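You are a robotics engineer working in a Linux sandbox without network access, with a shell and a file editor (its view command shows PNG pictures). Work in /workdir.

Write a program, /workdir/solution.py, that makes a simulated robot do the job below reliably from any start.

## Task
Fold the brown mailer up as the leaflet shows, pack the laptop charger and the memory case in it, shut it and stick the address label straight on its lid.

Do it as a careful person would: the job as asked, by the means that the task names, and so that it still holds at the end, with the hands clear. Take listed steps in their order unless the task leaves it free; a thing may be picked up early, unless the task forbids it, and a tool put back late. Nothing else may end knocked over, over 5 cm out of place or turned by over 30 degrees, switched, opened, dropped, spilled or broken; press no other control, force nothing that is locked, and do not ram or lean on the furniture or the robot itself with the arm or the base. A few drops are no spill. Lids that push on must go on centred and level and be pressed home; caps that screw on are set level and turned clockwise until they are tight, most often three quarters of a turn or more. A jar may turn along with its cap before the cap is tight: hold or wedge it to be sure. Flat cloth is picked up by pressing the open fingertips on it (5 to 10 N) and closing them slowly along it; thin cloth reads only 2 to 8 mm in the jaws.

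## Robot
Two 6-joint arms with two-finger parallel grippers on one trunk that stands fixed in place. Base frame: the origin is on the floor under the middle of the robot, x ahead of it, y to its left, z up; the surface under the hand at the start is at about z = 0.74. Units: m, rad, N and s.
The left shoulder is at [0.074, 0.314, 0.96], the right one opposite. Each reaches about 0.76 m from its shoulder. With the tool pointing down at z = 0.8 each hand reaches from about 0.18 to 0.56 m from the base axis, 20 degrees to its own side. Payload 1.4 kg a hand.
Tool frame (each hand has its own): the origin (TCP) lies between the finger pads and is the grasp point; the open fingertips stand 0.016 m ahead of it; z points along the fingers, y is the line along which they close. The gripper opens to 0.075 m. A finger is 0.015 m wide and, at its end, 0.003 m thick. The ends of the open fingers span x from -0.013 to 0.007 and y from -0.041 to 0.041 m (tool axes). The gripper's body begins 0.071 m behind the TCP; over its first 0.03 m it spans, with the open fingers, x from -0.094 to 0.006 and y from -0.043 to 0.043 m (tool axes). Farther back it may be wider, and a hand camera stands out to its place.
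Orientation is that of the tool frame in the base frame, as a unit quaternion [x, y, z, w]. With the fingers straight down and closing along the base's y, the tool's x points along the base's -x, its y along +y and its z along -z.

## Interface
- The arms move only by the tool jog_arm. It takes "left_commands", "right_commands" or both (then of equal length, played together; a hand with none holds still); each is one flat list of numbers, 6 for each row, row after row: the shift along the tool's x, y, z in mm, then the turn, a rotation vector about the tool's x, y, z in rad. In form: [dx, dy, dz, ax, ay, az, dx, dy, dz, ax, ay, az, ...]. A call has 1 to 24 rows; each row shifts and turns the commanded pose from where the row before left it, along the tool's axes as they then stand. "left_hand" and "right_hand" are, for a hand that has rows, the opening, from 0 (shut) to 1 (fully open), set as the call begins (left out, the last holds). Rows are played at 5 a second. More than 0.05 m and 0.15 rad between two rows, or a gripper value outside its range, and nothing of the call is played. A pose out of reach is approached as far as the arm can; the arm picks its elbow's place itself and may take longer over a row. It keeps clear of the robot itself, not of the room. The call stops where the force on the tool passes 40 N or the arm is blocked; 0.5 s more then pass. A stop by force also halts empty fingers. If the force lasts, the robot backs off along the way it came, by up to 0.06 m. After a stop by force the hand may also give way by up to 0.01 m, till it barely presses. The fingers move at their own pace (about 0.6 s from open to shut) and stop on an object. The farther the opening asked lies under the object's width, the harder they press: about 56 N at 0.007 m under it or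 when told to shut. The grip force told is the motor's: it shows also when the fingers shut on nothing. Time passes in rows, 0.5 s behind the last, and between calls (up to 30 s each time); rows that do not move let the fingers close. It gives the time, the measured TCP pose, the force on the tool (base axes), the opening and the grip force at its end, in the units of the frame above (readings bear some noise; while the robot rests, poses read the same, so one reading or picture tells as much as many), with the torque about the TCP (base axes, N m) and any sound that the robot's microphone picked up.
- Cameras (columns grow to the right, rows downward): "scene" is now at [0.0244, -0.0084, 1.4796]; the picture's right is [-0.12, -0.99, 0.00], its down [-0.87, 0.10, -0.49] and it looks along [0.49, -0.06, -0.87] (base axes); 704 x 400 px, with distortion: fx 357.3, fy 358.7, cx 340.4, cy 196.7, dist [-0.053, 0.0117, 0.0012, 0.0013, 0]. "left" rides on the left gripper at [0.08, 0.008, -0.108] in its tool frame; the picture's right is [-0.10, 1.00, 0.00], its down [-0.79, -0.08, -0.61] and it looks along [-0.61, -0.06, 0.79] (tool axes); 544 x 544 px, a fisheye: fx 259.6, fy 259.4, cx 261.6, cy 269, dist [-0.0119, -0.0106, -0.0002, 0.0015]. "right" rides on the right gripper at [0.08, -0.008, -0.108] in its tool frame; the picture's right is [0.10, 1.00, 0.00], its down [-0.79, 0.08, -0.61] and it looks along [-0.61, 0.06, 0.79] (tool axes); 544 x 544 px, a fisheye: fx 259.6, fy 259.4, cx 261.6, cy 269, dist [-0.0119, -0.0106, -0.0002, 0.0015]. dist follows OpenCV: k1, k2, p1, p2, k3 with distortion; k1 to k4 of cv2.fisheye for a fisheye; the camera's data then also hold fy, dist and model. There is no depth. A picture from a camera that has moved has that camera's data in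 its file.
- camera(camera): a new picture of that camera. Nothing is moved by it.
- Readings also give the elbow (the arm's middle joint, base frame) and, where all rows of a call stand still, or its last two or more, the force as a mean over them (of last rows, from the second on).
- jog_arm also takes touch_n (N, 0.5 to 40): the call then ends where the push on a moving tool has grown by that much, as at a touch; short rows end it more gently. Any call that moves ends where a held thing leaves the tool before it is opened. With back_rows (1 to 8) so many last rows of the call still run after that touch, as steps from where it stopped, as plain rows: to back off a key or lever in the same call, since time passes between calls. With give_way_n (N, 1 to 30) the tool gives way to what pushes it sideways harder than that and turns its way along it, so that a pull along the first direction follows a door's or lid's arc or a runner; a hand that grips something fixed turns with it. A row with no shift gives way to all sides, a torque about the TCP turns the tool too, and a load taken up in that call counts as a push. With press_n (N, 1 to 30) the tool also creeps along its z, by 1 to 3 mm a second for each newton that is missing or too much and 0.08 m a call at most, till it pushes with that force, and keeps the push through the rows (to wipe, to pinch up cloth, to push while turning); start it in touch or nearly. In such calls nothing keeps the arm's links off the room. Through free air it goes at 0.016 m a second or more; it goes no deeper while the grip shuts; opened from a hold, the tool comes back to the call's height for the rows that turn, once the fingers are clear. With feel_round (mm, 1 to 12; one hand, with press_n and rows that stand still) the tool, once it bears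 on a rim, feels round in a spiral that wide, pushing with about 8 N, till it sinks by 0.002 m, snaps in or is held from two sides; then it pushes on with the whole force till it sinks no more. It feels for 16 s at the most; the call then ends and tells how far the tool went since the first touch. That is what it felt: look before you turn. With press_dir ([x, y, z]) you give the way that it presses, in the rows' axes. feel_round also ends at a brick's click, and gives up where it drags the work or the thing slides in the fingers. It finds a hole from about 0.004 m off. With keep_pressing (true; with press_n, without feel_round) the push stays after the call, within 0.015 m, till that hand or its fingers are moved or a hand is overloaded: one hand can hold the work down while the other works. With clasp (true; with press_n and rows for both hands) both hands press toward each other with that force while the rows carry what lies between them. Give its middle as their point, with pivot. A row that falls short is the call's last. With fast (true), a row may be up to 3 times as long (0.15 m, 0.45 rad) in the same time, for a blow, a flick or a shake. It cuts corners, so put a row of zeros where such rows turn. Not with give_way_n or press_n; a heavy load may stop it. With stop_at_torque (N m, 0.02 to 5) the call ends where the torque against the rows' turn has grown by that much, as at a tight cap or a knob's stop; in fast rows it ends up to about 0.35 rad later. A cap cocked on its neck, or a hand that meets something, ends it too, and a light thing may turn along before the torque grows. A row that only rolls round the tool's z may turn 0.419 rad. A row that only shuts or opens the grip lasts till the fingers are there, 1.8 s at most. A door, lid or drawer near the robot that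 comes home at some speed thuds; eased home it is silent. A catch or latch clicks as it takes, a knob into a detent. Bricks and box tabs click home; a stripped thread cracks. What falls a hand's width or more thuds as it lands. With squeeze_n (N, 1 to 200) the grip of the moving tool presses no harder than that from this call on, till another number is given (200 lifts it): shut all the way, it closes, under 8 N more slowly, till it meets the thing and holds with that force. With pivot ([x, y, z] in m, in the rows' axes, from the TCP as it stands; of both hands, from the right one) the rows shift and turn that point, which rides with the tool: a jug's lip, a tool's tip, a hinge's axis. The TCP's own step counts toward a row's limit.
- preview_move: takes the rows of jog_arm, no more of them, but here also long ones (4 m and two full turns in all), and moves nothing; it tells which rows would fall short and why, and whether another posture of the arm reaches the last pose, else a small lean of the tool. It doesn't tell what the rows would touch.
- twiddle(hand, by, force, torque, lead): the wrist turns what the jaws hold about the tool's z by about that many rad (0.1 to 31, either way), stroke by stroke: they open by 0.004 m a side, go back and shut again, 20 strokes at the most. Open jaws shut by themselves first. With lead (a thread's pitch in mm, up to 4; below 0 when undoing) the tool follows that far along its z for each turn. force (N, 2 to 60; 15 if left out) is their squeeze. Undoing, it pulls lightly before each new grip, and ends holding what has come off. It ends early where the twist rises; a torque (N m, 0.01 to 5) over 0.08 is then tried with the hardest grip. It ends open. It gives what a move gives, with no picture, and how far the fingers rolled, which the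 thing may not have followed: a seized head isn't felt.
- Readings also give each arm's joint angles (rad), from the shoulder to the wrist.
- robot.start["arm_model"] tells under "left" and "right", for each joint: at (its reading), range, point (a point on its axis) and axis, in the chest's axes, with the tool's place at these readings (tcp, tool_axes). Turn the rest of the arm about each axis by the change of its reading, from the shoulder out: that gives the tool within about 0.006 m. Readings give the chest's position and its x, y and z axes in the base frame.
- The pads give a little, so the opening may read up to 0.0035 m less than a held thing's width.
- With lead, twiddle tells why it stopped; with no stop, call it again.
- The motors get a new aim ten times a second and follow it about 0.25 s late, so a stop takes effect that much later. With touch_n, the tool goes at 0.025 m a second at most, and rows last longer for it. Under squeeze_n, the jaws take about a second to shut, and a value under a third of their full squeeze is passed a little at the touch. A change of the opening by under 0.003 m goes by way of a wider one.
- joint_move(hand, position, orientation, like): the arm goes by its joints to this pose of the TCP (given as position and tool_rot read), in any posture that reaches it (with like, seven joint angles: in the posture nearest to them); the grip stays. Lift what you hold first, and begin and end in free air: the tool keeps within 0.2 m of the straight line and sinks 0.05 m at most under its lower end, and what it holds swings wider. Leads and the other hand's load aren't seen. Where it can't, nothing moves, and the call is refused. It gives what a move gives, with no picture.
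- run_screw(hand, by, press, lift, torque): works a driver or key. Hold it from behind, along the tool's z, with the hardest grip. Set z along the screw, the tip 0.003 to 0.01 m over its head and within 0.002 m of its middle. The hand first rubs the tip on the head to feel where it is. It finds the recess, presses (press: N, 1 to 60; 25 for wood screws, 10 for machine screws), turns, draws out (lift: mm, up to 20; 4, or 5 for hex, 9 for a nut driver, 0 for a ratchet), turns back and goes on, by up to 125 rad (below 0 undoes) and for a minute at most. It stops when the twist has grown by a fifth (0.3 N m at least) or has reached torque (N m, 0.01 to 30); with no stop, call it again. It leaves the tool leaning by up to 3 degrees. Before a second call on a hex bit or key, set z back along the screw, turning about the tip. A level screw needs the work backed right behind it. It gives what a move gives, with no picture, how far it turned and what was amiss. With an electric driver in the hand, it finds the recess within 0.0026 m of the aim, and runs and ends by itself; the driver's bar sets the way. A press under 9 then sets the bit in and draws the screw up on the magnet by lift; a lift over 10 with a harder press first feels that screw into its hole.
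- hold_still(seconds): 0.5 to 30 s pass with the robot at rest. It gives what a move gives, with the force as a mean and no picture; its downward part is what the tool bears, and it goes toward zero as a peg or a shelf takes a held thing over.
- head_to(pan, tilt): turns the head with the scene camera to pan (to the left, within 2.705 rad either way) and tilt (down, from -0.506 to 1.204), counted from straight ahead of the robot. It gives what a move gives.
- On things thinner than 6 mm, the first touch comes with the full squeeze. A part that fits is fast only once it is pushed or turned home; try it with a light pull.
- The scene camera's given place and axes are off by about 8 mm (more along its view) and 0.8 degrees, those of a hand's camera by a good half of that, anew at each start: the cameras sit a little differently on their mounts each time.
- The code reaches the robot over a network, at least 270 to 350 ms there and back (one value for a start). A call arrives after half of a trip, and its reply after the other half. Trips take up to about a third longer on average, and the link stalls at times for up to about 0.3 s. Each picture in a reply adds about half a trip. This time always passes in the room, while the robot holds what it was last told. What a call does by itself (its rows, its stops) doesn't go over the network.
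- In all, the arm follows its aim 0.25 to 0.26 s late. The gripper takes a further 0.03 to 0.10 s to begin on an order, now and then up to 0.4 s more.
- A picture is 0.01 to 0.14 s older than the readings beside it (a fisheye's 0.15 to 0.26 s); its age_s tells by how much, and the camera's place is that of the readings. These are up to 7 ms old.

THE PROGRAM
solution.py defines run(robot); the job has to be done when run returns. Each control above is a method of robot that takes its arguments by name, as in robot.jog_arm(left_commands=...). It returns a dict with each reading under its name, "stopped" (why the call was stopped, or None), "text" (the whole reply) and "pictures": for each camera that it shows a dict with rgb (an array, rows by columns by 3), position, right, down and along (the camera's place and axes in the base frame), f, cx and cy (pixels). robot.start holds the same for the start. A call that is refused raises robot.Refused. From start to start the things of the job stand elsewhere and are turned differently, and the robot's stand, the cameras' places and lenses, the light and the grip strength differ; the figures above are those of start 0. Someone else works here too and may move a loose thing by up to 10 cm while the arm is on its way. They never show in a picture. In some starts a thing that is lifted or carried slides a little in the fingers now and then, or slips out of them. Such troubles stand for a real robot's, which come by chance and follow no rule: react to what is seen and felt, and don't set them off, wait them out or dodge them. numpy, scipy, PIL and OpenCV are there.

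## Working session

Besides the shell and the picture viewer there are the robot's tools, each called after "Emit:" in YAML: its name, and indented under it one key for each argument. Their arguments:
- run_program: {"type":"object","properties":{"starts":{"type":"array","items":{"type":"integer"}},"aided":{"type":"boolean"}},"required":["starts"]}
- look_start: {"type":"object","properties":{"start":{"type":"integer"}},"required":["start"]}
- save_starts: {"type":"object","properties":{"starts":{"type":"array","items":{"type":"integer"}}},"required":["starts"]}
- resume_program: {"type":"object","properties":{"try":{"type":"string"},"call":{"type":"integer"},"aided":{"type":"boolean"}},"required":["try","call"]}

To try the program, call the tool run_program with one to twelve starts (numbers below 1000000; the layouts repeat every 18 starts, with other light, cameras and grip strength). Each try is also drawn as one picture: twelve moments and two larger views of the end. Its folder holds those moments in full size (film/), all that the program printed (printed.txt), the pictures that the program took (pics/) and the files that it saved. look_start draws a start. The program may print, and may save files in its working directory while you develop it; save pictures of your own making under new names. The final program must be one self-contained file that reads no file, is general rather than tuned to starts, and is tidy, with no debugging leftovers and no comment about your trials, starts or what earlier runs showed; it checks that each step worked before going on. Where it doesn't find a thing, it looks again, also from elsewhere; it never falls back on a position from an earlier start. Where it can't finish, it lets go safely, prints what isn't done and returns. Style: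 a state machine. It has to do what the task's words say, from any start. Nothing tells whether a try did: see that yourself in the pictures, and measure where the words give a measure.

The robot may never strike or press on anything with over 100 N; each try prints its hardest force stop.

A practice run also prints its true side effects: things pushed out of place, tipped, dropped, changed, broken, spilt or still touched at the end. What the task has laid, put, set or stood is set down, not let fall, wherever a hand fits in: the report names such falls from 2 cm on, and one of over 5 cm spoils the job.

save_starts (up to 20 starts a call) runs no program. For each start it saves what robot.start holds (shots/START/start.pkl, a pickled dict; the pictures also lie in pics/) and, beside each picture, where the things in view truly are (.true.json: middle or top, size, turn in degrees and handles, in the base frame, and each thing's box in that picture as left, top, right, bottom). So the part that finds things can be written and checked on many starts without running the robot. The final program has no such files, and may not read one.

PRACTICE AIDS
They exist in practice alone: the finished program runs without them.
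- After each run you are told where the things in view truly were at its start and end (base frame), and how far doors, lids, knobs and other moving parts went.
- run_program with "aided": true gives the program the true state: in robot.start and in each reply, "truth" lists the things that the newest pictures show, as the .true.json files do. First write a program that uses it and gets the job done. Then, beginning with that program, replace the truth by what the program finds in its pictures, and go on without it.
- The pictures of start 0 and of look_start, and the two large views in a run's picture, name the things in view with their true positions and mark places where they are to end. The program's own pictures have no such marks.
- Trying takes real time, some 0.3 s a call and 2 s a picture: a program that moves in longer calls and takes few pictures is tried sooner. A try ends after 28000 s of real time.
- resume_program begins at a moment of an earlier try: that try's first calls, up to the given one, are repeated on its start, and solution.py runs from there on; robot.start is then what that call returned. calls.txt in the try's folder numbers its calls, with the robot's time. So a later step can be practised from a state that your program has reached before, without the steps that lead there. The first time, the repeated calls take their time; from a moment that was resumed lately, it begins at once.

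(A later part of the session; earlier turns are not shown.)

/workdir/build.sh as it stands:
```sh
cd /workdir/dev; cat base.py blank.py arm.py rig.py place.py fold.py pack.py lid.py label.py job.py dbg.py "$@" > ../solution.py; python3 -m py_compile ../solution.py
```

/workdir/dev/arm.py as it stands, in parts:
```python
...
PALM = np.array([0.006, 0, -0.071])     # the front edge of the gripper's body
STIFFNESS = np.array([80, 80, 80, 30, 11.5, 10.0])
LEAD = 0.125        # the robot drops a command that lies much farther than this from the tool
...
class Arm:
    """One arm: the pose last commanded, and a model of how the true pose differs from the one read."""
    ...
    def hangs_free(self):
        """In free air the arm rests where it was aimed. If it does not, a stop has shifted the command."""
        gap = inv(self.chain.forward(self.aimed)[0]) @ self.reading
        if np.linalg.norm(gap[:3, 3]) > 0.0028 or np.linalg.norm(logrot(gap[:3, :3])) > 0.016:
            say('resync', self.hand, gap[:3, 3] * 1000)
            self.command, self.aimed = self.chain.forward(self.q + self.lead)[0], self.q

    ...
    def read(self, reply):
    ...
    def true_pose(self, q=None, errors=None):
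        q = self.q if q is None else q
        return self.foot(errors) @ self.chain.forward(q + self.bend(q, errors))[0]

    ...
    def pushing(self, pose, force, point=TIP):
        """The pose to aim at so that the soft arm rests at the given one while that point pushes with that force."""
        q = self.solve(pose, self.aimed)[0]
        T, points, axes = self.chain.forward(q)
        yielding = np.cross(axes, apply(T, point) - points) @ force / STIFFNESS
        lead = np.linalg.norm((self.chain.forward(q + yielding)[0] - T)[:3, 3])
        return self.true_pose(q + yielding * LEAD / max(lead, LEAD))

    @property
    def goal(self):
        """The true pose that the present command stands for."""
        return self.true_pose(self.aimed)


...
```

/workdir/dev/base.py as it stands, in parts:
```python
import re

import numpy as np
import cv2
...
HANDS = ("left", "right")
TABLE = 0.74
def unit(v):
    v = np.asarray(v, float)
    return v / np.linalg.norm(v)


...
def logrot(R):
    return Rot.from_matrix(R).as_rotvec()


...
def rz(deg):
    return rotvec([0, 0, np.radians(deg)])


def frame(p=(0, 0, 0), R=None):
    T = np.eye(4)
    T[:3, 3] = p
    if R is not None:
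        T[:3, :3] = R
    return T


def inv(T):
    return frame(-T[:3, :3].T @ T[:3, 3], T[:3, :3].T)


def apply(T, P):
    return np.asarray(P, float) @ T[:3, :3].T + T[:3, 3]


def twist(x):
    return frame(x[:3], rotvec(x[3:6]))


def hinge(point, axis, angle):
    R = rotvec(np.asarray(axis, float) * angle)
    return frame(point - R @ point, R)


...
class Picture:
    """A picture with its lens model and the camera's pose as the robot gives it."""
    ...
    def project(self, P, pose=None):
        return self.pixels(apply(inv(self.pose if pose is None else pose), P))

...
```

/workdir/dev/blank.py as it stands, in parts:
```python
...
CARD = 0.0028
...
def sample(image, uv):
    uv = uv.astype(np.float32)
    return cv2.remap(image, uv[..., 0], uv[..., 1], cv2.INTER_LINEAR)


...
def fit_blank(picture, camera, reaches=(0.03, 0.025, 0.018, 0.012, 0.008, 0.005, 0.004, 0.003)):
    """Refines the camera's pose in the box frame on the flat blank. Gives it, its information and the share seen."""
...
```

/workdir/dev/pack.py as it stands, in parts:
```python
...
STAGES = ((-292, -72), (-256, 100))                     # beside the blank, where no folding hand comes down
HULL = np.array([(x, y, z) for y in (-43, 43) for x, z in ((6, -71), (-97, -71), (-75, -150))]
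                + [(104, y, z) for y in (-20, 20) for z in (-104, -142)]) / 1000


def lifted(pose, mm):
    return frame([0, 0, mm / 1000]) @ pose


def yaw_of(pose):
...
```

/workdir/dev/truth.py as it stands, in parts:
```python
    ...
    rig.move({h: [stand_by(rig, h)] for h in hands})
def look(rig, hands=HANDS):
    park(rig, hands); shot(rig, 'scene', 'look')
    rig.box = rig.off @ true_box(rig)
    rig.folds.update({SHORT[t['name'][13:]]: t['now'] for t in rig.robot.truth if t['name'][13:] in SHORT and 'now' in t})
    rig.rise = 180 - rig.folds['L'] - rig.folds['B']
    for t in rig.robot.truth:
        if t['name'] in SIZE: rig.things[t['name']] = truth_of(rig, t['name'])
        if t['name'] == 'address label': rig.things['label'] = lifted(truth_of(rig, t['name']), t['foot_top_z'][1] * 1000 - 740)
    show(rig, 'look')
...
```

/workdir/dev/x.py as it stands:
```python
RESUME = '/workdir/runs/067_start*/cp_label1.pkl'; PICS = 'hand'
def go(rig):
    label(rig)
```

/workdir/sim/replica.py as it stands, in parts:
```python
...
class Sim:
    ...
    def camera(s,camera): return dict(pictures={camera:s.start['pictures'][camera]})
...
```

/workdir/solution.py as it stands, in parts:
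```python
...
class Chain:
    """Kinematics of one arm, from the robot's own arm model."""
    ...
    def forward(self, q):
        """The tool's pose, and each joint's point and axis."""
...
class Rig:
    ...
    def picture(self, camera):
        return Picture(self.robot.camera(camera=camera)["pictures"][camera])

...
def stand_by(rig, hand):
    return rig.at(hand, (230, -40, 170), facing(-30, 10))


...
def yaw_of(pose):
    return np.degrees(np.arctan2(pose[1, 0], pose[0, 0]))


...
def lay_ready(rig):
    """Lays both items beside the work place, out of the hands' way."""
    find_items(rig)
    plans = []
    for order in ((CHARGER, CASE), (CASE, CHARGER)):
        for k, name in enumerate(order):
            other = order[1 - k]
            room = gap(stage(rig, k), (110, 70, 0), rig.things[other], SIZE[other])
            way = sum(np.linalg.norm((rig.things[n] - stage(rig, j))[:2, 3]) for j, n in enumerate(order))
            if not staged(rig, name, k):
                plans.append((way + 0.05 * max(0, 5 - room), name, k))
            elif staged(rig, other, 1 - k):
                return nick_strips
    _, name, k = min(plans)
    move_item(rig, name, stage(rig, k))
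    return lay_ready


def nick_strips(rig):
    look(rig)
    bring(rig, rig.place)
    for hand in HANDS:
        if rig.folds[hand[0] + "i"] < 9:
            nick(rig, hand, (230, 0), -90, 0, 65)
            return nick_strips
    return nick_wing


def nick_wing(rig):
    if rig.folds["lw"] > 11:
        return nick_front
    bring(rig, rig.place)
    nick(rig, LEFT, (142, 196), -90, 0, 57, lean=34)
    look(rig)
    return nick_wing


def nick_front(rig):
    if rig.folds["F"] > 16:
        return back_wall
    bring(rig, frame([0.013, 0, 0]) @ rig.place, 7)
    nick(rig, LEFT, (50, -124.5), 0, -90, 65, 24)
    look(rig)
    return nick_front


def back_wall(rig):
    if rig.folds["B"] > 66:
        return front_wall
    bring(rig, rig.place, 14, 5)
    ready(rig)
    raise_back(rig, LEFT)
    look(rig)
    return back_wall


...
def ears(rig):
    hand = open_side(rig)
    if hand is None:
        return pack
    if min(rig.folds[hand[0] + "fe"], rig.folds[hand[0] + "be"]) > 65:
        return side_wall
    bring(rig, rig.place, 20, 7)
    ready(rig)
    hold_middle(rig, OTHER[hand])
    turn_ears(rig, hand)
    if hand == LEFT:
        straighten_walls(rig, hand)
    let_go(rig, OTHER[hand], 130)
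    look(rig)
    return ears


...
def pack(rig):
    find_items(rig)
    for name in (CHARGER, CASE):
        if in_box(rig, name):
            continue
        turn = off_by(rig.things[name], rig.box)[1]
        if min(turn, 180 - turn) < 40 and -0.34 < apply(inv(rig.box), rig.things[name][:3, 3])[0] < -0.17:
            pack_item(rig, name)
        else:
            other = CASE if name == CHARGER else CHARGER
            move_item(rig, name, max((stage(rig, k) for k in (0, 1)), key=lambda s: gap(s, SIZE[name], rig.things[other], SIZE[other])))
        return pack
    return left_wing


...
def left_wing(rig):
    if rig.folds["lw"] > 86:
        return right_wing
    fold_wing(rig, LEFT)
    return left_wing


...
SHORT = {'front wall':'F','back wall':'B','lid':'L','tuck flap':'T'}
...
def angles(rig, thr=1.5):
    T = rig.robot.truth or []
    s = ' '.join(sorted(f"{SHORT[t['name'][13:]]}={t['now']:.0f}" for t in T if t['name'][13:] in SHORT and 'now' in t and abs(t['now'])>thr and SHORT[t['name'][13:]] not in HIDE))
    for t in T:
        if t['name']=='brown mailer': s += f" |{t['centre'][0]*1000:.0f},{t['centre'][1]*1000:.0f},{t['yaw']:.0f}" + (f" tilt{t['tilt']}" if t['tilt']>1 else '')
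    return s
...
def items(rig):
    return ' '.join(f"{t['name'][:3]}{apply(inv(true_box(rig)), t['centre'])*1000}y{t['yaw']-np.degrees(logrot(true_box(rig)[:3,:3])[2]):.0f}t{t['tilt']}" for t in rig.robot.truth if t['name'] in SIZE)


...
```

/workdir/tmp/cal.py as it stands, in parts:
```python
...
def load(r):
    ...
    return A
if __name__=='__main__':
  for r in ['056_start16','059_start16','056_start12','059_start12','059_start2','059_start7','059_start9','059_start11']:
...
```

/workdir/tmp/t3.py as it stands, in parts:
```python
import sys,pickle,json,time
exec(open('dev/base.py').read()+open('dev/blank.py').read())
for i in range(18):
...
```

View /workdir/tmp/a.png

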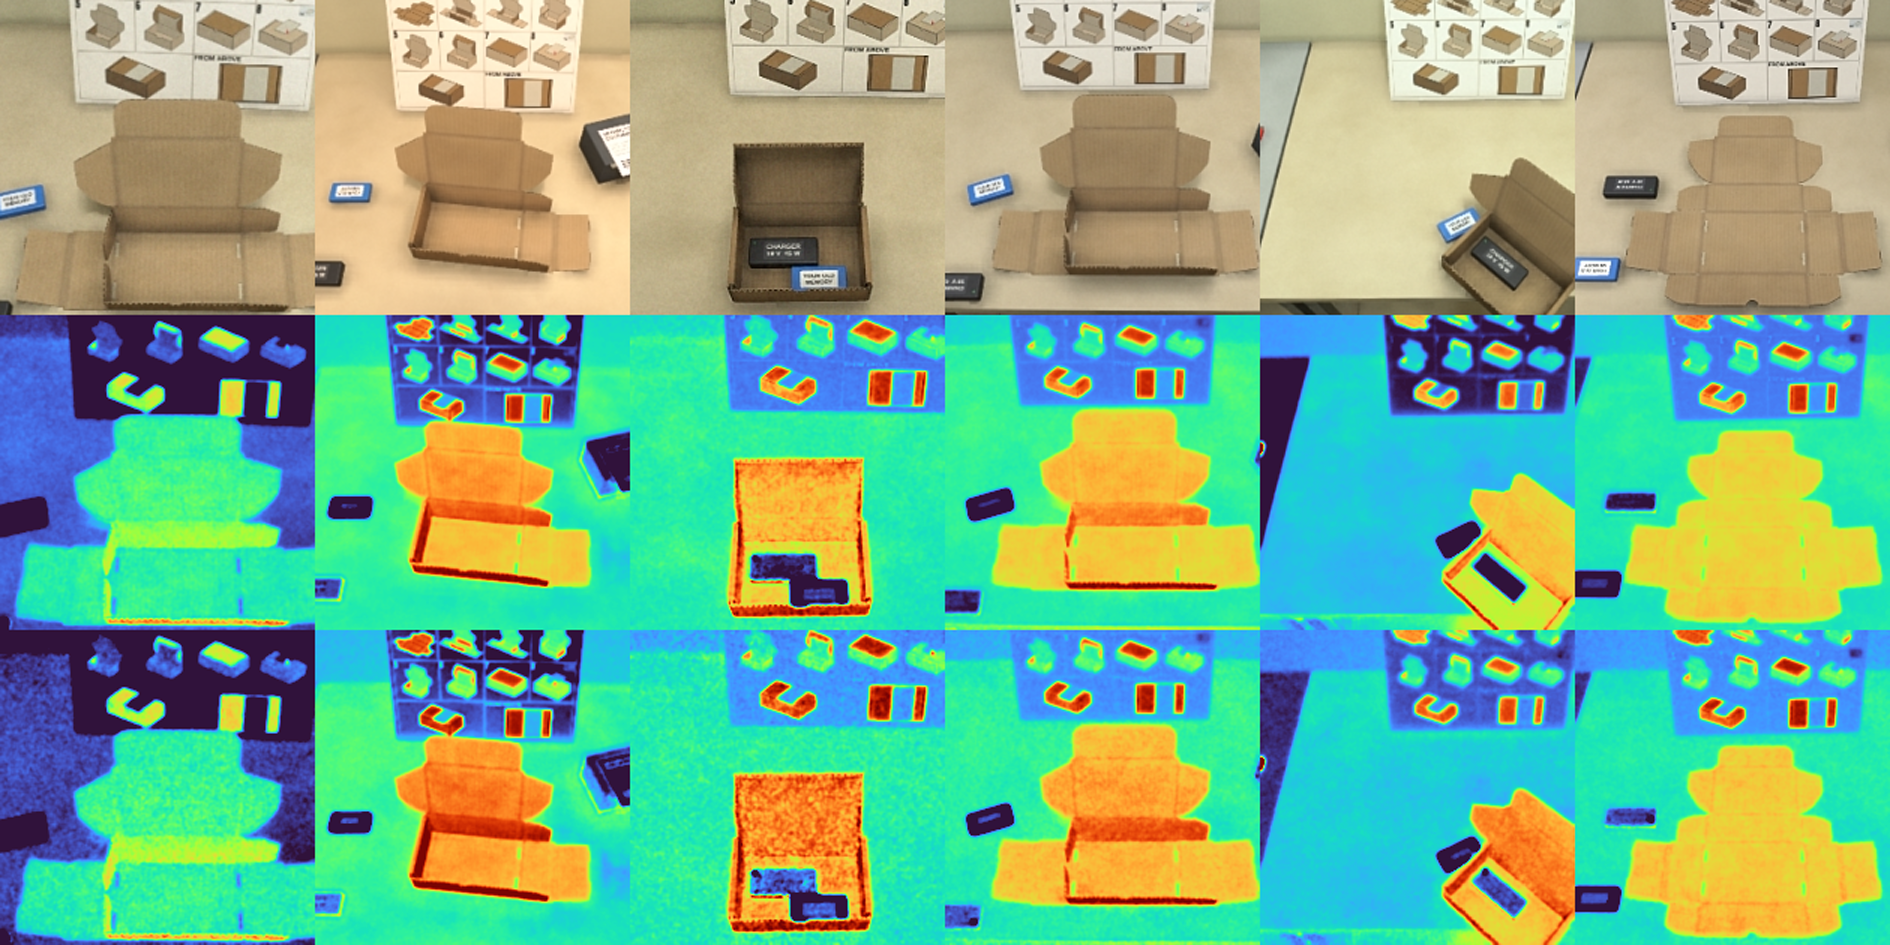

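```bash
cd /workdir; cat >> dev/place.py <<'E'


def ready(rig, hands=HANDS):
    rig.move({h: [stand_by(rig, h)] for h in hands})
    for h in hands:
        rig.arms[h].hangs_free()
E
python3 - <<'E'
s=open('/workdir/dev/truth.py').read()
i=s.index('def look(rig'); open('/workdir/dev/truth.py','w').write('\n\n'+s[i:])
E
cat > dev/shape.py <<'E'


# ---------------------------------------------------------------- the mailer's shape, drawn and compared
def list_panels():
    """Each panel's parent, a point and the axis of its crease, and its outline in the flat blank (mm)."""
    def strip(x, y0, y1):
        return [(-x, y0), (x, y0), (x, y1), (-x, y1)]

    flap = [(83, 244), (83, 285), (78, 297), (66, 302)]
    panels = {"base": (None, (0, 0), (0, 0), strip(98, -61.5, 61.5)),
              "F": ("base", (0, -61.5), (-1, 0), strip(95, -61.5, -124.5)),
              "B": ("base", (0, 61.5), (1, 0), strip(95, 61.5, 124.3)),
              "L": ("B", (0, 124.3), (1, 0), strip(87.3, 124.3, 244)),
              "T": ("L", (0, 244), (1, 0), flap + [(-x, y) for x, y in flap[::-1]])}
    ear = np.array([(95, 65), (153, 66), (153, 107), (128, 121), (95, 123)])
    wing = [(87.3, 126), (108, 134), (120, 146), (142, 178), (142, 221), (87.3, 237)]
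    for side, s in (("l", -1), ("r", 1)):
        for name, parent, outline in (("fe", "F", ear * [1, -1]), ("be", "B", ear), ("w", "L", wing),
                                      ("o", "base", [(98, -61), (161, -61), (161, 61), (98, 61)]),
                                      ("t", side + "o", [(161, -59), (168, -59), (168, 59), (161, 59)]),
                                      ("i", side + "t", [(168, -59), (230, -56.6), (230, 56.6), (168, 59)])):
            outline = np.array(outline) * [s, 1]
            panels[side + name] = (parent, (outline[0, 0], 0), (0, -s), outline)
    return {name: (parent, np.r_[point, 500 * CARD] / 1000, np.r_[axis, 0], slab(np.array(outline) / 1000, 0, CARD))
            for name, (parent, point, axis, outline) in panels.items()}


def slab(outline, low, high):
    return np.array([(x, y, z) for z in (low, high) for x, y in outline])


PANELS = list_panels()
CREASED = list(PANELS)[1:]      # front, back, lid, tuck flap; left and right: ears, wing, outer wall, top, inner wall
ON_LID = [name in ("L", "T", "lw", "rw") for name in PANELS]


def panel_poses(box, folds):
    poses = {"base": box}
    for name in CREASED:
        parent, point, axis, _ = PANELS[name]
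        poses[name] = poses[parent] @ hinge(point, axis, np.radians(folds[name]))
    return poses


class View:
    """A picture redrawn through a plain lens that looks at a spot, to be compared with drawings."""

    def __init__(self, picture, camera, spot, half, step):
        along = unit(spot - camera[:3, 3])
        right = unit(np.cross(camera[:3, 1], along))
        self.eye, self.area = camera[:3, 3], (1000 * step) ** 2
        self.into = inv(frame(self.eye, np.c_[right, np.cross(along, right), along]))
        self.f, self.n = np.linalg.norm(spot - self.eye) / step, int(half / step)
        u, v = np.meshgrid(*[np.arange(-self.n, self.n) / self.f] * 2)
        self.uv = picture.project(apply(inv(self.into), np.stack([u, v, np.ones_like(u)], -1)), camera)
        self.shown = picture.inside(self.uv)

    def corners(self, points):
        seen = apply(self.into, points)
        return np.round(16 * (self.f * seen[:, :2] / np.maximum(seen[:, 2:], 0.02) + self.n)).astype(np.int32)

    def blank(self):
        return np.zeros((2 * self.n, 2 * self.n), np.uint8)

    def paint(self, drawing, points, mark):
        """Draws the convex body with these corners."""
        cv2.fillConvexPoly(drawing, cv2.convexHull(self.corners(points)), int(mark), shift=4)
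        return drawing

    def hide(self, bodies):
        for points in bodies:
            self.shown &= self.paint(self.blank(), points, 1) == 0

    def weigh(self, *maps):
        """Takes these maps of the view as what drawings are laid over."""
        self.running = np.zeros((len(maps), self.shown.size + 1))
        self.running[:, 1:] = np.cumsum([(m * self.shown).ravel() for m in maps], axis=1, dtype=float) * self.area

    def sums(self, drawing, marks):
        """Each map's sum (mm²) over each mark of the drawing."""
        flat = drawing.ravel()
        cuts = np.r_[0, np.flatnonzero(flat[1:] != flat[:-1]) + 1, flat.size]
        return np.array([np.bincount(flat[cuts[:-1]], run, marks) for run in np.diff(self.running[:, cuts])])


def climb(score, x, moves, scales):
    """Takes the moves, forward or back and ever shorter, for as long as they raise the score."""
    best = score(x)
    for scale in scales:
        live = list(moves)
        for _ in range(4):
            gained = []
            for move in live:
                for step in (scale * move, -scale * move):
                    before = best
                    while (trial := score(x + step)) > best:
                        x, best = x + step, trial
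                    if best > before:
                        gained.append(move)
                        break
            if not gained:
                break
    return x, best


def shifted(pose, x):
    """The pose moved on the table by x, y (mm) and a turn (degrees)."""
    return pose @ frame([x[0] / 1000, x[1] / 1000, 0], rz(x[2]))


def draw_mailer(view, box, folds):
    """Marks each panel's visible face and its cut edges. Also gives how much each face looks up."""
    drawing, parts, up = view.blank(), [], np.zeros(len(PANELS))
    for k, (name, pose) in enumerate(panel_poses(box, folds).items()):
        points = apply(pose, PANELS[name][3])
        middle = points.mean(0)
        inside = (view.eye - middle) @ pose[:3, 2] > 0
        up[k] = pose[2, 2] if inside else -pose[2, 2]
        parts.append((middle[2] - np.linalg.norm(view.eye - middle), k, points, np.split(points, 2)[int(inside)]))
    for _, k, points, face in sorted(parts):
        view.paint(drawing, points, 1 + len(PANELS) + k)
        view.paint(drawing, face, 1 + k)
    return drawing, up


BROWNER = 0.17      # by so much the card is browner than the table
SHADE, EDGE_SHADE, SHADE_WEIGHT, SHADE_TRUST, STAY = 0.4, 0.5, 6, 300, 0.3


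def fit_mailer(picture, camera, box, folds, loose, expected, hidden=()):
    """The mailer's pose and folds that match the picture best, and how well they do (1 at best).

    The loose folds may have changed a little; the expected ones may lie anywhere on their way to these angles.
    """
    view = View(picture, camera, apply(box, [0, 0.05, 0.04]), 0.3, 0.001)
    view.hide(hidden)
    logs = np.log(cv2.GaussianBlur(picture.rgb.astype(np.float32), (0, 0), 0.5) + 4)
    brown, bright = sample(logs[..., 0] - 0.5 * (logs[..., 1] + logs[..., 2]), view.uv), sample(logs.mean(2), view.uv)
    table = view.shown & (view.paint(view.blank(), apply(box, slab(SURROUNDS, 0, 0)), 1) > 0)
    table &= draw_mailer(view, box, folds)[0] == 0
    brown = (brown - np.percentile(brown[table], 40)) / BROWNER
    card, other = np.clip(3 * brown - 1, 0, 1), np.clip(-4 * brown - 1, 0, 1)
    bright = np.clip(bright - np.median(bright[table]) + 0.25, -1.2, 0.3)
    view.weigh(2 * card - 1 + other, other, card, card * bright, np.ones_like(card))

    names = list(dict.fromkeys([*expected, *loose]))
    start = np.r_[0, 0, 0, [folds[n] for n in names]]
    hoped = np.r_[0, 0, 0, [expected.get(n, folds[n]) for n in names]]
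    stay = STAY * np.r_[0, 0, 0, [n not in expected for n in names]]

    def state(x):
        return shifted(box, x), {**folds, **dict(zip(names, x[3:]))}

    def score(x):
        drawing, up = draw_mailer(view, *state(x))
        like, foreign, weight, light, _ = view.sums(drawing, 1 + 2 * len(PANELS))
        shade = np.r_[0, SHADE * (up - 1), np.full(len(PANELS), -EDGE_SHADE)]
        even = (light + SHADE_TRUST * shade) ** 2 / (weight + SHADE_TRUST) - SHADE_TRUST * shade ** 2
        return like[1:].sum() - foreign[1:] @ (2 * ON_LID) + SHADE_WEIGHT * even.sum() - stay @ (x - start) ** 2

    axes = dict(zip(["x", "y", "turn"] + names, np.eye(len(start))))
    slides = [axes["x"], axes["y"], 0.5 * axes["turn"]]
    bends = [axes[n] * (0.5 if n in "BL" else 1.5) for n in names]
    bends += [axes[a] - axes[b] for a, b in ("BL", "LT") if a in axes and b in axes]
    tries = [climb(score, start + s * (hoped - start), slides, (12, 4)) for s in ((0, 0.5, 1) if expected else (0,))]
    x = max(tries, key=lambda found: found[1])[0]
    for scales in ((4, 2), (2, 1, 0.5)):
        for way in [hoped != start] * (len(expected) > 1) + [axes[n] > 0 for n in expected]:
            x = max([x] + [np.where(way, start + s * (hoped - start), x) for s in np.linspace(-0.1, 1.2, 27)], key=score)
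        x = climb(score, x, slides + bends, scales)[0]
    like, foreign, _, _, area = view.sums(draw_mailer(view, *state(x))[0], 1 + 2 * len(PANELS))[:, 1:].sum(1)
    return *state(x), like / max(area - foreign, 5000)


SURROUNDS = np.array([(-0.26, -0.13), (0.26, -0.13), (0.26, 0.25), (-0.26, 0.25)])
E
sed -i 's/base.py blank.py arm.py/base.py blank.py shape.py arm.py/' build.sh; ./build.sh truth.py x.py
cat > tmp/ds.py <<'E'
import sys,pickle,glob,re; sys.path.insert(0,'/workdir')
from solution import *
out=[]
for f in sorted(glob.glob('runs/06[47]_*/log.pkl')):
    d=pickle.load(open(f,'rb')); run=f.split('/')[1]
    lines={int(m.group(1)):l for l in open(f.replace('log.pkl','out.txt')) if (m:=re.match(r'#(\d+) look',l))}
    marks=[(int(l.split()[2]),re.sub(r'\d','',l.split()[1])) for l in open(f.replace('log.pkl','out.txt')) if l.startswith('MARK')]
    cam=None; st=d['state']
    for e in d['log']:
        if e['cam']!='scene' or e['n'] not in lines: continue
        l=lines[e['n']]; T={t['name']:t for t in e['truth']}
        if 'brown mailer' not in T or T['brown mailer']['tilt']>2: continue
        folds=dict.fromkeys(CREASED,0.0); folds.update({k:float(v) for k,v in re.findall(r'(\w+)=(-?\d+)',l)})
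        fresh={SHORT[n[13:]]:t['now'] for n,t in T.items() if n[13:] in SHORT and 'now' in t}; folds.update(fresh)
        t=T['brown mailer']; box=frame([*t['centre'][:2],TABLE],rz(t['yaw']))
        out.append(dict(run=run,n=e['n'],pic=e['pic'],T=T,folds=folds,fresh=set(fresh),box=box,q=e['q'],state=[m for n,m in marks if n<e['n']][-1],arms=st['arms'],chains=st['chains']))
    # camera: mean over flat pictures
    cams=[]
    for o in out:
        if o['run']==run and max(map(abs,o['folds'].values()))<3 and abs(yaw_of(o['box'])+90)<8:
            P=Picture(o['pic']); c,_,share=fit_blank(P,inv(o['box'])@P.pose); cams.append(inv(P.pose)@o['box']@c)
    if not cams: out=[o for o in out if o['run']!=run]; continue
    tw=np.array([np.r_[c[:3,3],logrot(c[:3,:3])] for c in cams]); print(run,len(cams),tw.mean(0)*1000,tw.std(0)*1000)
    for o in out:
        if o['run']==run: o['cam']=Picture(o['pic']).pose@twist(tw.mean(0))
pickle.dump(out,open('tmp/ds.pkl','wb')); print(len(out))
E
python3 tmp/ds.py
```

```text
064_start10 7 [-1.1  3.9  6.1  3.7  4.2 -7.3] [0.9 0.5 0.1 0.8 1.2 2.3]
064_start12 8 [  2.9   3.2  -7.8 -10.2   4.   -1. ] [1.2 0.4 0.4 0.7 1.6 2.9]
064_start13 6 [  2.8  -8.2  -3.2  -0.6 -10.7  -9.1] [0.4 0.2 0.2 0.3 0.4 0.1]
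064_start17 8 [-3.5 -4.9 -0.4  3.5 12.  -7.5] [1.4 0.5 0.2 0.7 1.8 3.4]
064_start5 7 [ -4.9   5.2 -11.9 -13.8  -4.   -5.5] [2.  0.3 0.2 0.6 3.  3.8]
064_start8 9 [ 4.5 -6.7 20.  -5.7 15.8  4.1] [1.9 1.4 0.7 1.7 2.4 2.2]
064_start9 8 [-2.2  5.3  0.4 -2.1 -1.1 -5. ] [0.6 0.7 0.1 0.7 0.6 1. ]
067_start0 6 [ -6.9  -8.3   4.6  12.6  -1.  -15.2] [1.2 0.5 0.1 0.6 1.4 0.3]
067_start10 8 [-0.1  1.5  6.9  1.1  2.7 -7.9] [2.7 0.5 0.5 0.4 3.5 2.5]
067_start12 9 [  3.4   3.2  -8.  -11.    3.8  -2.3] [2.  1.2 0.4 1.3 2.1 2.2]
067_start13 6 [-0.4 -9.1 -3.3 -1.5 -7.8 -9.6] [0.7 0.3 0.2 0.4 0.8 0.3]
067_start17 7 [-3.  -4.9 -0.4  3.5 12.3 -6.1] [0.4 0.4 0.1 0.5 0.5 1. ]
067_start5 7 [ -8.    5.3 -12.6 -13.7   1.2  -1.3] [0.9 0.6 0.3 0.9 1.  1.2]
067_start8 10 [ 5.9 -5.4 19.1 -4.4 15.7  9.9] [1.2 0.8 0.4 0.9 1.4 0.9]
067_start9 10 [ 2.2  4.6  0.7 -3.2 -6.4 -9.1] [1.8 0.9 0.1 1.3 2.9 3.9]
350
```

```bash
cd /workdir; python3 - <<'E'
s=open('dev/arm.py').read()
s=s.replace('''    @property
    def goal(self):''','''    def bodies(self):
        """Blocks that together hold the arm and its hand."""
        joints, tool = self.chain.forward(self.q)[1], self.true_pose()
        return [apply(tool, HULL), apply(tool, np.r_[HULL[:2], HULL[3:5], slab([(0, -0.045), (0, 0.045)], 0, 0.016)])] + [
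            np.r_[a + CUBE, b + CUBE] for a, b in zip(joints[2:], joints[3:])]

    @property
    def goal(self):''')
s=s.replace('''STIFFNESS = np''','''HULL = np.array([(x, y, z) for y in (-43, 43) for x, z in ((6, -71), (-97, -71), (-75, -150))]
                + [(104, y, z) for y in (-20, 20) for z in (-104, -142)]) / 1000
CUBE = 0.045 * slab([(-1, -1), (-1, 1), (1, 1), (1, -1)], -1, 1)
STIFFNESS = np''',1)
open('dev/arm.py','w').write(s)
s=open('dev/pack.py').read()
i=s.index('HULL = '); j=s.index('\n\n\ndef lifted'); open('dev/pack.py','w').write(s[:i].rstrip('\n')+s[j:])
E
./build.sh truth.py x.py
cat > tmp/tv.py <<'E'
import sys,pickle,time,os; sys.path.insert(0,'/workdir'); os.environ['OMP_NUM_THREADS']='1'; os.environ['OPENBLAS_NUM_THREADS']='1'
import solution as S
from solution import *
cv2.setNumThreads(1)
from multiprocessing import Pool
D=pickle.load(open('/workdir/tmp/ds.pkl','rb'))
def arms(o):
    A=[]
    for h in HANDS:
        a=Arm.__new__(Arm); a.__dict__.update(o['arms'][h]); a.chain=Chain.__new__(Chain); a.chain.__dict__.update(o['chains'][h]); a.q=o['q'][h]; A.append(a)
    return A
def expect(o,p):
    s=o['state']; f=p['folds']; h='l' if f['lo']<82 else 'r'
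    return {'nick_strips':dict(li=25) if f['li']<9 else dict(ri=25),'nick_wing':dict(lw=30),'nick_front':dict(F=35),'back_wall':dict(B=85,L=-10),'front_wall':dict(F=88),
      'ears':{h+'fe':90,h+'be':90},'side_wall':{h+'o':90,h+'t':79,h+'i':100},'left_wing':dict(lw=95),'right_wing':dict(rw=95),'flap':dict(T=55),'shut':dict(L=91,T=88,B=90)}.get(s,{})
def loose(f):
    locked=[s+k for s in 'lr' if f[s+'o']>82 for k in ('o','t','i','fe','be')]
    return [n for n in CREASED if n not in locked and (abs(f[n])>3 or n=='L' and f['B']>20)]
def one(i):
    o,p=D[i],D[i-1]; t=time.process_time()
    P=Picture(o['pic']); hid=[b for a in arms(o) for b in a.bodies()]
    box,folds,q=fit_mailer(P,o['cam'],shifted(p['box'],[3,-3,1]) if np.linalg.norm((p['box']-o['box'])[:3,3])<0.06 else shifted(o['box'],[15,-15,5]),p['folds'],loose(p['folds']),expect(o,p),hid)
    return i,box,folds,q,time.process_time()-t
def overlay(i,box,folds):
    o=D[i]; P=Picture(o['pic']); v=View(P,o['cam'],apply(o['box'],[0,0.05,0.04]),0.24,0.001); im=sample(P.rgb,v.uv); v.hide([b for a in arms(o) for b in a.bodies()])
    im=np.clip(im*(200/np.percentile(im,80)),0,255).astype(np.uint8); im[~v.shown]//=2
    d=draw_mailer(v,box,folds)[0]; d=np.where(d>len(PANELS),d-len(PANELS),d)
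    e=(d!=np.roll(d,1,0))|(d!=np.roll(d,1,1)); im[e]=(0,60,255)
    return cv2.putText(im,f"{i} {o['run']} {o['n']}",(5,20),0,0.6,(255,0,0),2)
if __name__=='__main__':
    if sys.argv[1]=='show':
        R=pickle.load(open('/workdir/tmp/res.pkl','rb')); ids=[int(a) for a in sys.argv[2:]]
        ims=[overlay(abs(i),*((R[i][1:3]) if i>0 else (D[-i]['box'],D[-i]['folds']))) for i in ids]; ims+=[ims[0]*0]*(-len(ims)%4)
        cv2.imwrite('/workdir/tmp/a.png',np.vstack([np.hstack(ims[i:i+4]) for i in range(0,len(ims),4)])[...,::-1]); sys.exit()
    ids=[i for i in range(1,len(D)) if D[i]['run']==D[i-1]['run'] and re.search(sys.argv[1],D[i]['state']) and abs(yaw_of(D[i]['box'])+90)<25][::int(sys.argv[2])]
    for a in sys.argv[3:]: k,v=a.split('='); setattr(S,k,float(v))
    R={r[0]:r for r in Pool(2).map(one,ids)}; pickle.dump(R,open('/workdir/tmp/res.pkl','wb'))
    by={}
    for i,box,folds,q,t in R.values():
        o=D[i]; d=inv(o['box'])@box; e=np.r_[d[:2,3]*1000,yaw_of(d)]; fe={k:folds[k]-o['folds'][k] for k in CREASED if k in o['fresh'] and folds[k]!=D[i-1]['folds'][k] or k in expect(o,D[i-1])}
        by.setdefault(o['state'],[]).append((e,fe,q,t))
        bad={k:f"{folds[k]:.0f}/{o['folds'][k]:.0f}" for k,v in fe.items() if abs(v)>(7 if k in 'FBL' else 14)}
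        if bad or np.abs(e).max()>3: print('  BAD',i,o['run'],o['n'],o['state'],e,bad,round(q,2))
    for s,L in by.items():
        E=np.array([l[0] for l in L]); ks=[k for k in CREASED if sum(k in l[1] for l in L)>1]
        print(f"{s:11s}{len(L):3d}",np.median(E,0),E.std(0),f"q{min(l[2] for l in L):.2f} t{np.mean([l[3] for l in L]):.1f}",' '.join(f"{k}{np.median(v):+.0f}±{np.std(v):.0f}" for k in ks for v in [[l[1][k] for l in L if k in l[1]]]))
E
time python3 tmp/tv.py 'nick|wall|ears|pack|wing|flap|shut|label' 3
```

```text
  BAD 201 067_start10 387 flap [0.9 0.4 0.5] {'T': '68/51'} 0.9
  BAD 204 067_start10 437 shut [ 1.6 12.4  0.5] {'T': '55/29'} 0.8
  BAD 273 067_start17 329 right_wing [ 1.9 -0.6 -0. ] {'F': '92/85'} 0.92
  BAD 343 067_start9 372 right_wing [ 0.4 -0.5  0.2] {'rw': '116/94'} 0.93
nick_strips 21 [-0.1 -0.1  0. ] [0.4 0.5 0.3] q0.95 t0.3 li+1±2 ri-3±1
nick_wing    5 [-0.6 -0.   0. ] [0.6 0.4 0.3] q0.95 t0.3 lw-3±1 li-1±1 ri-2±1
back_wall    4 [-0.3 -0.8  0.3] [0.4 0.4 0.1] q0.96 t0.5 B-0±1 L+0±2 li+2±2 ri-2±1
front_wall  10 [-0.5  0.2  0. ] [0.5 0.7 0.3] q0.95 t0.4 F-1±2 lw+2±1 li+1±4 ri-2±3
nick_front  12 [-0.3 -0.1  0. ] [0.6 0.5 0.5] q0.95 t0.3 F-1±2 li-0±2 ri-2±3
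ears         5 [-0.7 -0.4  0.2] [0.5 1.  0.4] q0.96 t0.6 lfe+1±2 lbe+1±1 lw+3±2 li+1±5 rfe+0±0 rbe+0±0 ri-1±4
pack         5 [ 0.4 -0.   0. ] [0.5 0.6 0.2] q0.94 t0.3 lw+3±2
side_wall    4 [-0.1 -0.7 -0.1] [1.1 0.5 0.3] q0.97 t0.7 lw+3±3 lo-2±1 lt-10±4 li-5±3 ro-3±0 rt-1±8 ri-1±6
left_wing    2 [-0.1 -0.1  0. ] [0.6 0.6 0. ] q0.92 t0.4 lw+2±1
flap         1 [0.9 0.4 0.5] [0. 0. 0.] q0.90 t0.5 
shut         4 [0.5 0.5 0.2] [0.6 5.3 0.3] q0.80 t0.6 B-0±2 L+1±4 T+2±12
right_wing   2 [ 1.2 -0.5  0.1] [0.8 0.  0.1] q0.92 t0.4 rw+12±9
label        1 [-0.1  0.4 -0. ] [0. 0. 0.] q0.99 t0.3 
real	0m15.585s
user	0m29.044s
sys	0m0.940s
```

```bash
cd /workdir; time python3 tmp/tv.py 'nick|wall|ears|pack|wing|flap|shut|label' 1
```

```text
  BAD 167 067_start0 232 side_wall [-0.7  0.4 -0. ] {'li': '86/101'} 0.97
  BAD 190 067_start10 232 side_wall [ 1.5 -0.9  1. ] {'li': '85/99'} 0.96
  BAD 200 067_start10 370 right_wing [ 0.4 -0.   0.8] {'rw': '116/94'} 0.91
  BAD 201 067_start10 387 flap [0.9 0.4 0.5] {'T': '68/51'} 0.9
  BAD 203 067_start10 416 shut [  1.2 -29.8  -0. ] {'L': '5/42'} 0.72
  BAD 204 067_start10 437 shut [ 1.6 12.4  0.5] {'T': '55/29'} 0.8
  BAD 205 067_start10 457 shut [0.9 6.6 0. ] {'L': '90/62', 'T': '78/26'} 0.99
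  BAD 206 067_start10 477 shut [-0.1  7.7  0.3] {'L': '91/68', 'T': '78/25'} 0.99
  BAD 242 067_start13 235 side_wall [-0.6 -0.1  0.5] {'lt': '66/84'} 0.97
  BAD 273 067_start17 329 right_wing [ 1.9 -0.6 -0. ] {'F': '92/85'} 0.92
  BAD 274 067_start17 346 right_wing [ 0.4 -0.  -0.5] {'rw': '117/94'} 0.93
  BAD 277 067_start17 390 shut [-0.5 -1.1 -0.2] {'T': '73/42'} 0.98
  BAD 312 067_start8 154 nick_front [-0.6 -1.1 -0. ] {'F': '-8/0'} 0.97
  BAD 343 067_start9 372 right_wing [ 0.4 -0.5  0.2] {'rw': '116/94'} 0.93
  BAD 344 067_start9 389 flap [ 0.9 -0.6  0.2] {'T': '69/50'} 0.92
nick_strips 59 [-0.3 -0.1  0. ] [0.5 0.4 0.3] q0.95 t0.3 li+1±2 ri-3±2
nick_wing   15 [-0.6 -0.1  0. ] [0.5 0.5 0.4] q0.95 t0.3 lw-2±3 li-0±3 ri-2±2
nick_front  36 [-0.5 -0.1  0. ] [0.6 0.6 0.4] q0.90 t0.3 F-1±2 li+1±2 ri-3±3
back_wall   16 [-0.5 -0.5  0. ] [0.6 0.9 0.2] q0.95 t0.5 B-1±1 L+0±2 lw+1±2 li+1±3 ri-3±2
front_wall  29 [-0.4  0.2  0. ] [0.5 0.6 0.3] q0.95 t0.4 F-1±1 lw+3±1 li+1±4 ri-4±2
pack        17 [ 0.4 -0.   0. ] [0.6 0.6 0.3] q0.92 t0.2 lw+3±2
ears        13 [-0.5 -0.1  0. ] [0.5 0.7 0.4] q0.96 t0.6 lfe+1±1 lbe+1±1 lw+3±1 li+1±4 rfe-0±1 rbe+0±1 ri-1±3
side_wall   11 [-0.5 -0.4  0. ] [1.  0.6 0.4] q0.96 t0.7 lfe+2±5 lw+3±3 lo-1±2 lt-3±11 li-5±10 ro-2±1 rt-0±6 ri-1±5
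left_wing    6 [-0.3  0.2  0. ] [0.5 0.4 0.3] q0.91 t0.4 F-2±1 B+0±2 L-1±4 lw+2±1
right_wing   6 [ 0.9 -0.   0.4] [0.7 0.3 0.4] q0.91 t0.4 F+3±4 B+2±1 L-3±2 lw+1±1 rw+12±10
flap         3 [ 0.9 -0.6  0.2] [0.  0.5 0.4] q0.90 t0.5 T+17±8 lw+1±1
shut        12 [ 0.5 -0.1 -0.1] [0.7 9.8 0.3] q0.72 t0.6 B-0±3 L+1±15 T+6±20 lw+0±4 rw+2±5
label        3 [-0.1  0.4 -0. ] [0.1 0.3 0. ] q0.98 t0.3 
real	0m45.494s
user	1m25.019s
sys	0m2.270s
```

```bash
cd /workdir; python3 tmp/tv.py show 343 -343 344 -344 203 205 277 312
```

```text
(no output)
```

View /workdir/tmp/a.png

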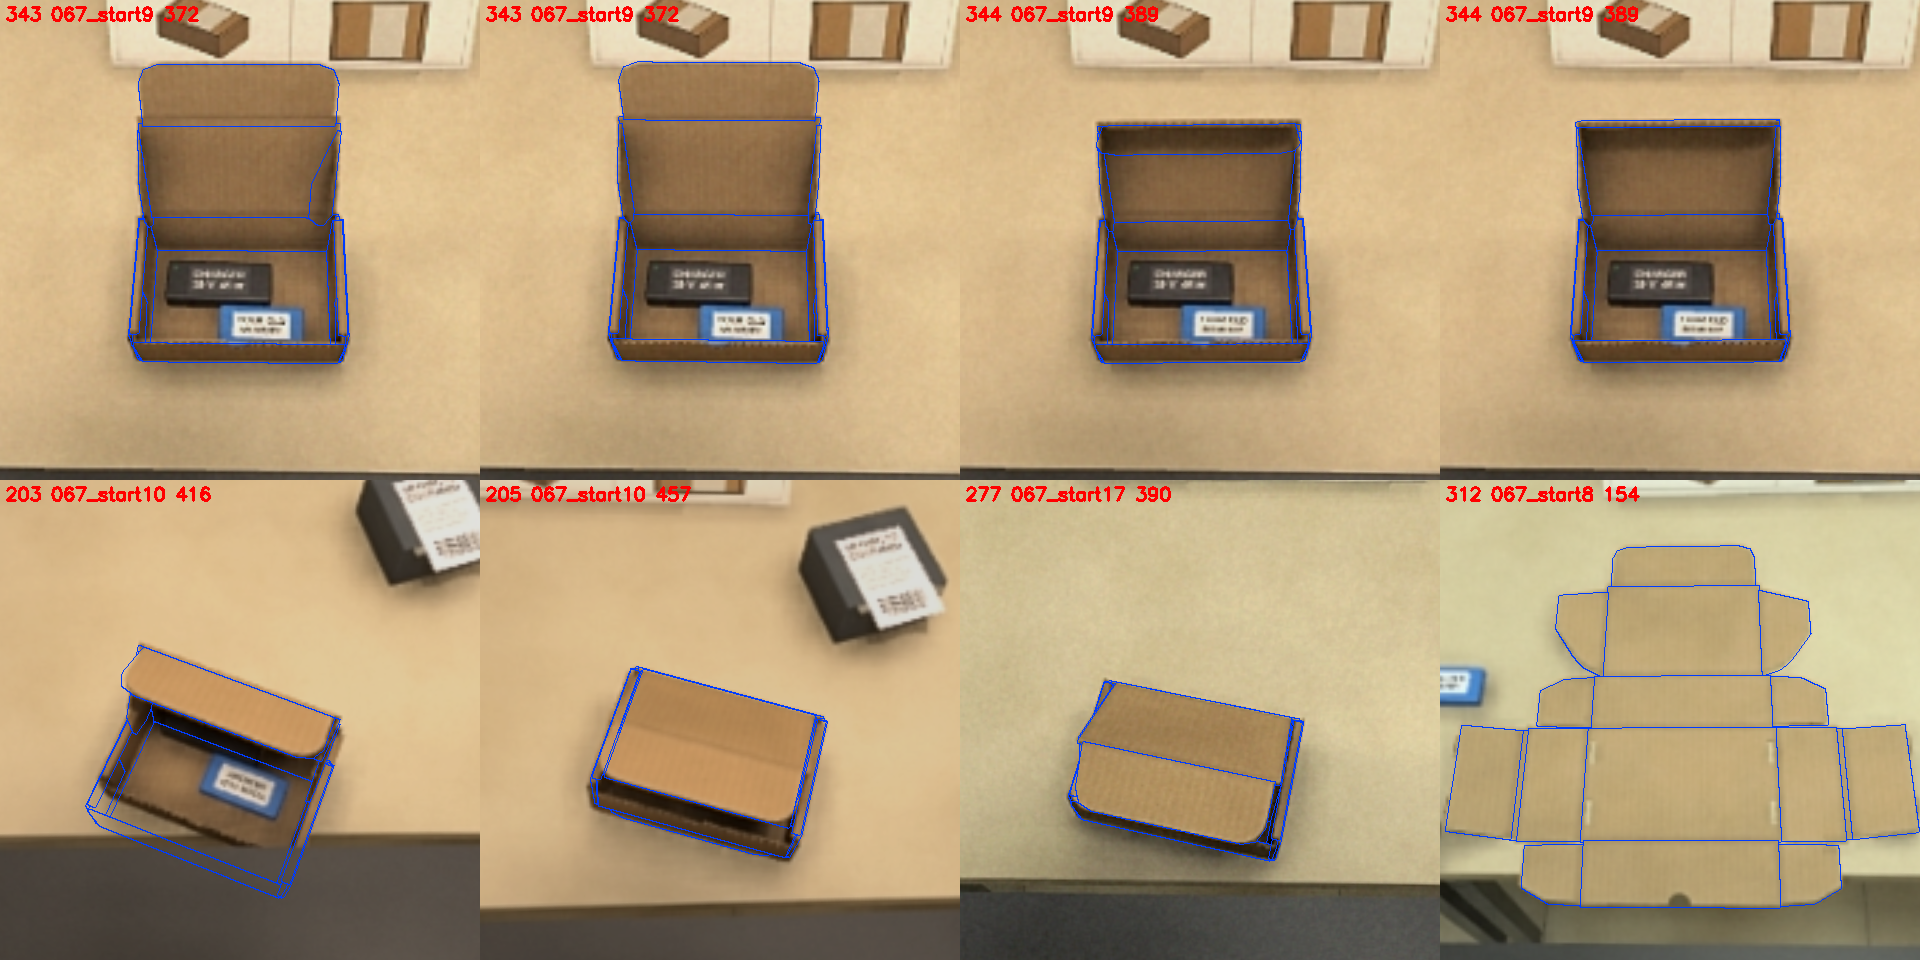

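```bash
cd /workdir; python3 - <<'E'
def sub(f,a,b,n=1):
    s=open(f).read(); assert s.count(a)>=1,(f,a); open(f,'w').write(s.replace(a,b) if n==0 else s.replace(a,b,n))
s=open('dev/shape.py').read()
i=s.index('    tries = [climb('); j=s.index('    like, foreign, _, _, area')
s=s[:i]+'''
    def refined(x):
        for scales in ((4, 2), (2, 1, 0.5)):
            for way in [axes[n] > 0 for n in expected]:
                x = max([x] + [np.where(way, start + s * (hoped - start), x) for s in np.linspace(-0.1, 1, 23)], key=score)
            x, best = climb(score, x, slides + bends, scales)
        return x, best

    guesses = [start + (hoped - start) * np.r_[0, 0, 0, shares, [0] * (len(names) - len(shares))]
               for shares in product(np.linspace(0, 1, 7 - len(expected)), repeat=len(expected))]
    rough = sorted((climb(score, x, slides, (12, 4)) for x in guesses), key=lambda found: -found[1])
    x = max((refined(x) for x, _ in rough[:3]), key=lambda found: found[1])[0]
'''+s[j:]
s=s.replace('''        return like[1:].sum() - foreign[1:] @ (2 * ON_LID) + SHADE_WEIGHT * even.sum() - stay @ (x - start) ** 2''','''        unlikely = stay @ (x - start) ** 2 + OVER * np.sum(np.maximum((x - hoped) * np.sign(hoped - start), 0) ** 2)
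        return like[1:].sum() - foreign[1:] @ np.tile(ON_LID, 2) + SHADE_WEIGHT * even.sum() - unlikely''')
s=s.replace('STAY = 0.4, 0.5, 6, 300, 0.3','STAY, OVER = 0.4, 0.5, 6, 300, 0.3, 3')
s=s.replace('''    def hide(self, bodies):
        for points in bodies:''','''    def hide(self, bodies):
        for points in [PLATFORM, *bodies]:''')
s=s.replace('''PANELS = list_panels()''','''PLATFORM = slab([(0.06, -0.26), (0.163, -0.26), (0.163, 0.26), (0.06, 0.26)], 0.75, 0.893)
PANELS = list_panels()''')
open('dev/shape.py','w').write(s)
sub('dev/base.py','import re\n','import re\nfrom itertools import product\n')
sub('tmp/tv.py',"'flap':dict(T=55),'shut':dict(L=91,T=88,B=90)","'flap':dict(T=52),'shut':dict(L=91,T=88)")
sub('tmp/tv.py',"p['folds'],loose","{**p['folds'],'T':20,'L':10} if o['state']=='shut' else p['folds'],loose")
E
./build.sh truth.py x.py; python3 tmp/tv.py 'side_wall|ears|_wing|flap|shut|label' 1
python3 - <<'E'
import pickle,numpy as np,cv2
ims=[pickle.load(open(f'/workdir/shots/{s}/start.pkl','rb'))['pictures']['scene']['rgb'] for s in range(18)]
ims=[cv2.putText(cv2.resize(m,None,fx=0.68,fy=0.68,interpolation=cv2.INTER_AREA),str(i),(5,20),0,0.7,(255,0,0),2) for i,m in enumerate(ims)]; ims+=[ims[0]*0]*2
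cv2.imwrite('/workdir/tmp/a.png',np.vstack([np.hstack(ims[i:i+4]) for i in range(0,20,4)])[...,::-1])
E
```

```text
  BAD 202 067_start10 397 shut [-0.3 -0.3  0. ] {'B': '80/91', 'L': '20/4'} 0.88
  BAD 203 067_start10 416 shut [ 0.7 -0.2 -0.3] {'L': '4/42'} 0.88
  BAD 204 067_start10 437 shut [1.6 0.9 0.2] {'L': '28/42', 'T': '62/29'} 0.91
  BAD 205 067_start10 457 shut [0.6 1.1 0.2] {'L': '93/62', 'T': '89/26'} 0.99
  BAD 206 067_start10 477 shut [-0.  -0.3  0.5] {'L': '60/68'} 0.97
  BAD 241 067_start13 201 side_wall [-0.  -0.9  0.7] {'lt': '-16/-1'} 0.96
  BAD 242 067_start13 235 side_wall [-0.6 -0.1  0.5] {'lt': '69/84'} 0.97
  BAD 271 067_start17 298 left_wing [-0.6 -0.1 -0.8] {'L': '-14/-6'} 0.92
  BAD 273 067_start17 329 right_wing [ 1.9 -0.6 -0. ] {'F': '93/85'} 0.93
  BAD 276 067_start17 373 shut [ 0.2 -0.2  0.5] {'L': '10/2'} 0.88
  BAD 345 067_start9 399 shut [ 1.  -3.  -0.3] {'F': '117/85', 'T': '75/50'} 0.71
nick_wing   15 [-0.6 -0.1  0. ] [0.5 0.5 0.4] q0.95 t0.7 lw-3±3 li-1±3 ri-2±2
ears        13 [-0.5 -0.1  0. ] [0.5 0.7 0.4] q0.96 t1.9 lfe+1±1 lbe+1±1 lw+2±2 li+1±4 rfe-0±1 rbe+0±1 ri-1±2
side_wall   11 [-0.4 -0.1  0. ] [0.7 0.6 0.3] q0.96 t3.2 lfe+5±1 lw+3±2 lo-1±2 lt-10±5 li-2±6 ro-2±0 rt-5±5 ri-1±2
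left_wing    6 [-0.3 -0.1  0. ] [0.4 0.5 0.3] q0.91 t1.0 F-1±1 B+2±3 L-4±4 lw+2±1
right_wing   6 [ 0.9 -0.3  0.4] [0.7 0.5 0.4] q0.91 t1.1 F+3±4 B+1±1 L-3±1 lw+2±1 rw+4±2
flap         3 [ 0.9 -0.6 -0. ] [0.4 0.6 0.4] q0.90 t1.2 T+2±6 lw+1±0
shut        12 [ 0.3 -0.3 -0.1] [0.5 1.2 0.4] q0.71 t2.0 B-6±3 L-0±16 T+4±20 lw-1±2 rw+0±5
label        3 [-0.1  0.4 -0. ] [0.1 0.3 0. ] q0.98 t0.4 
```

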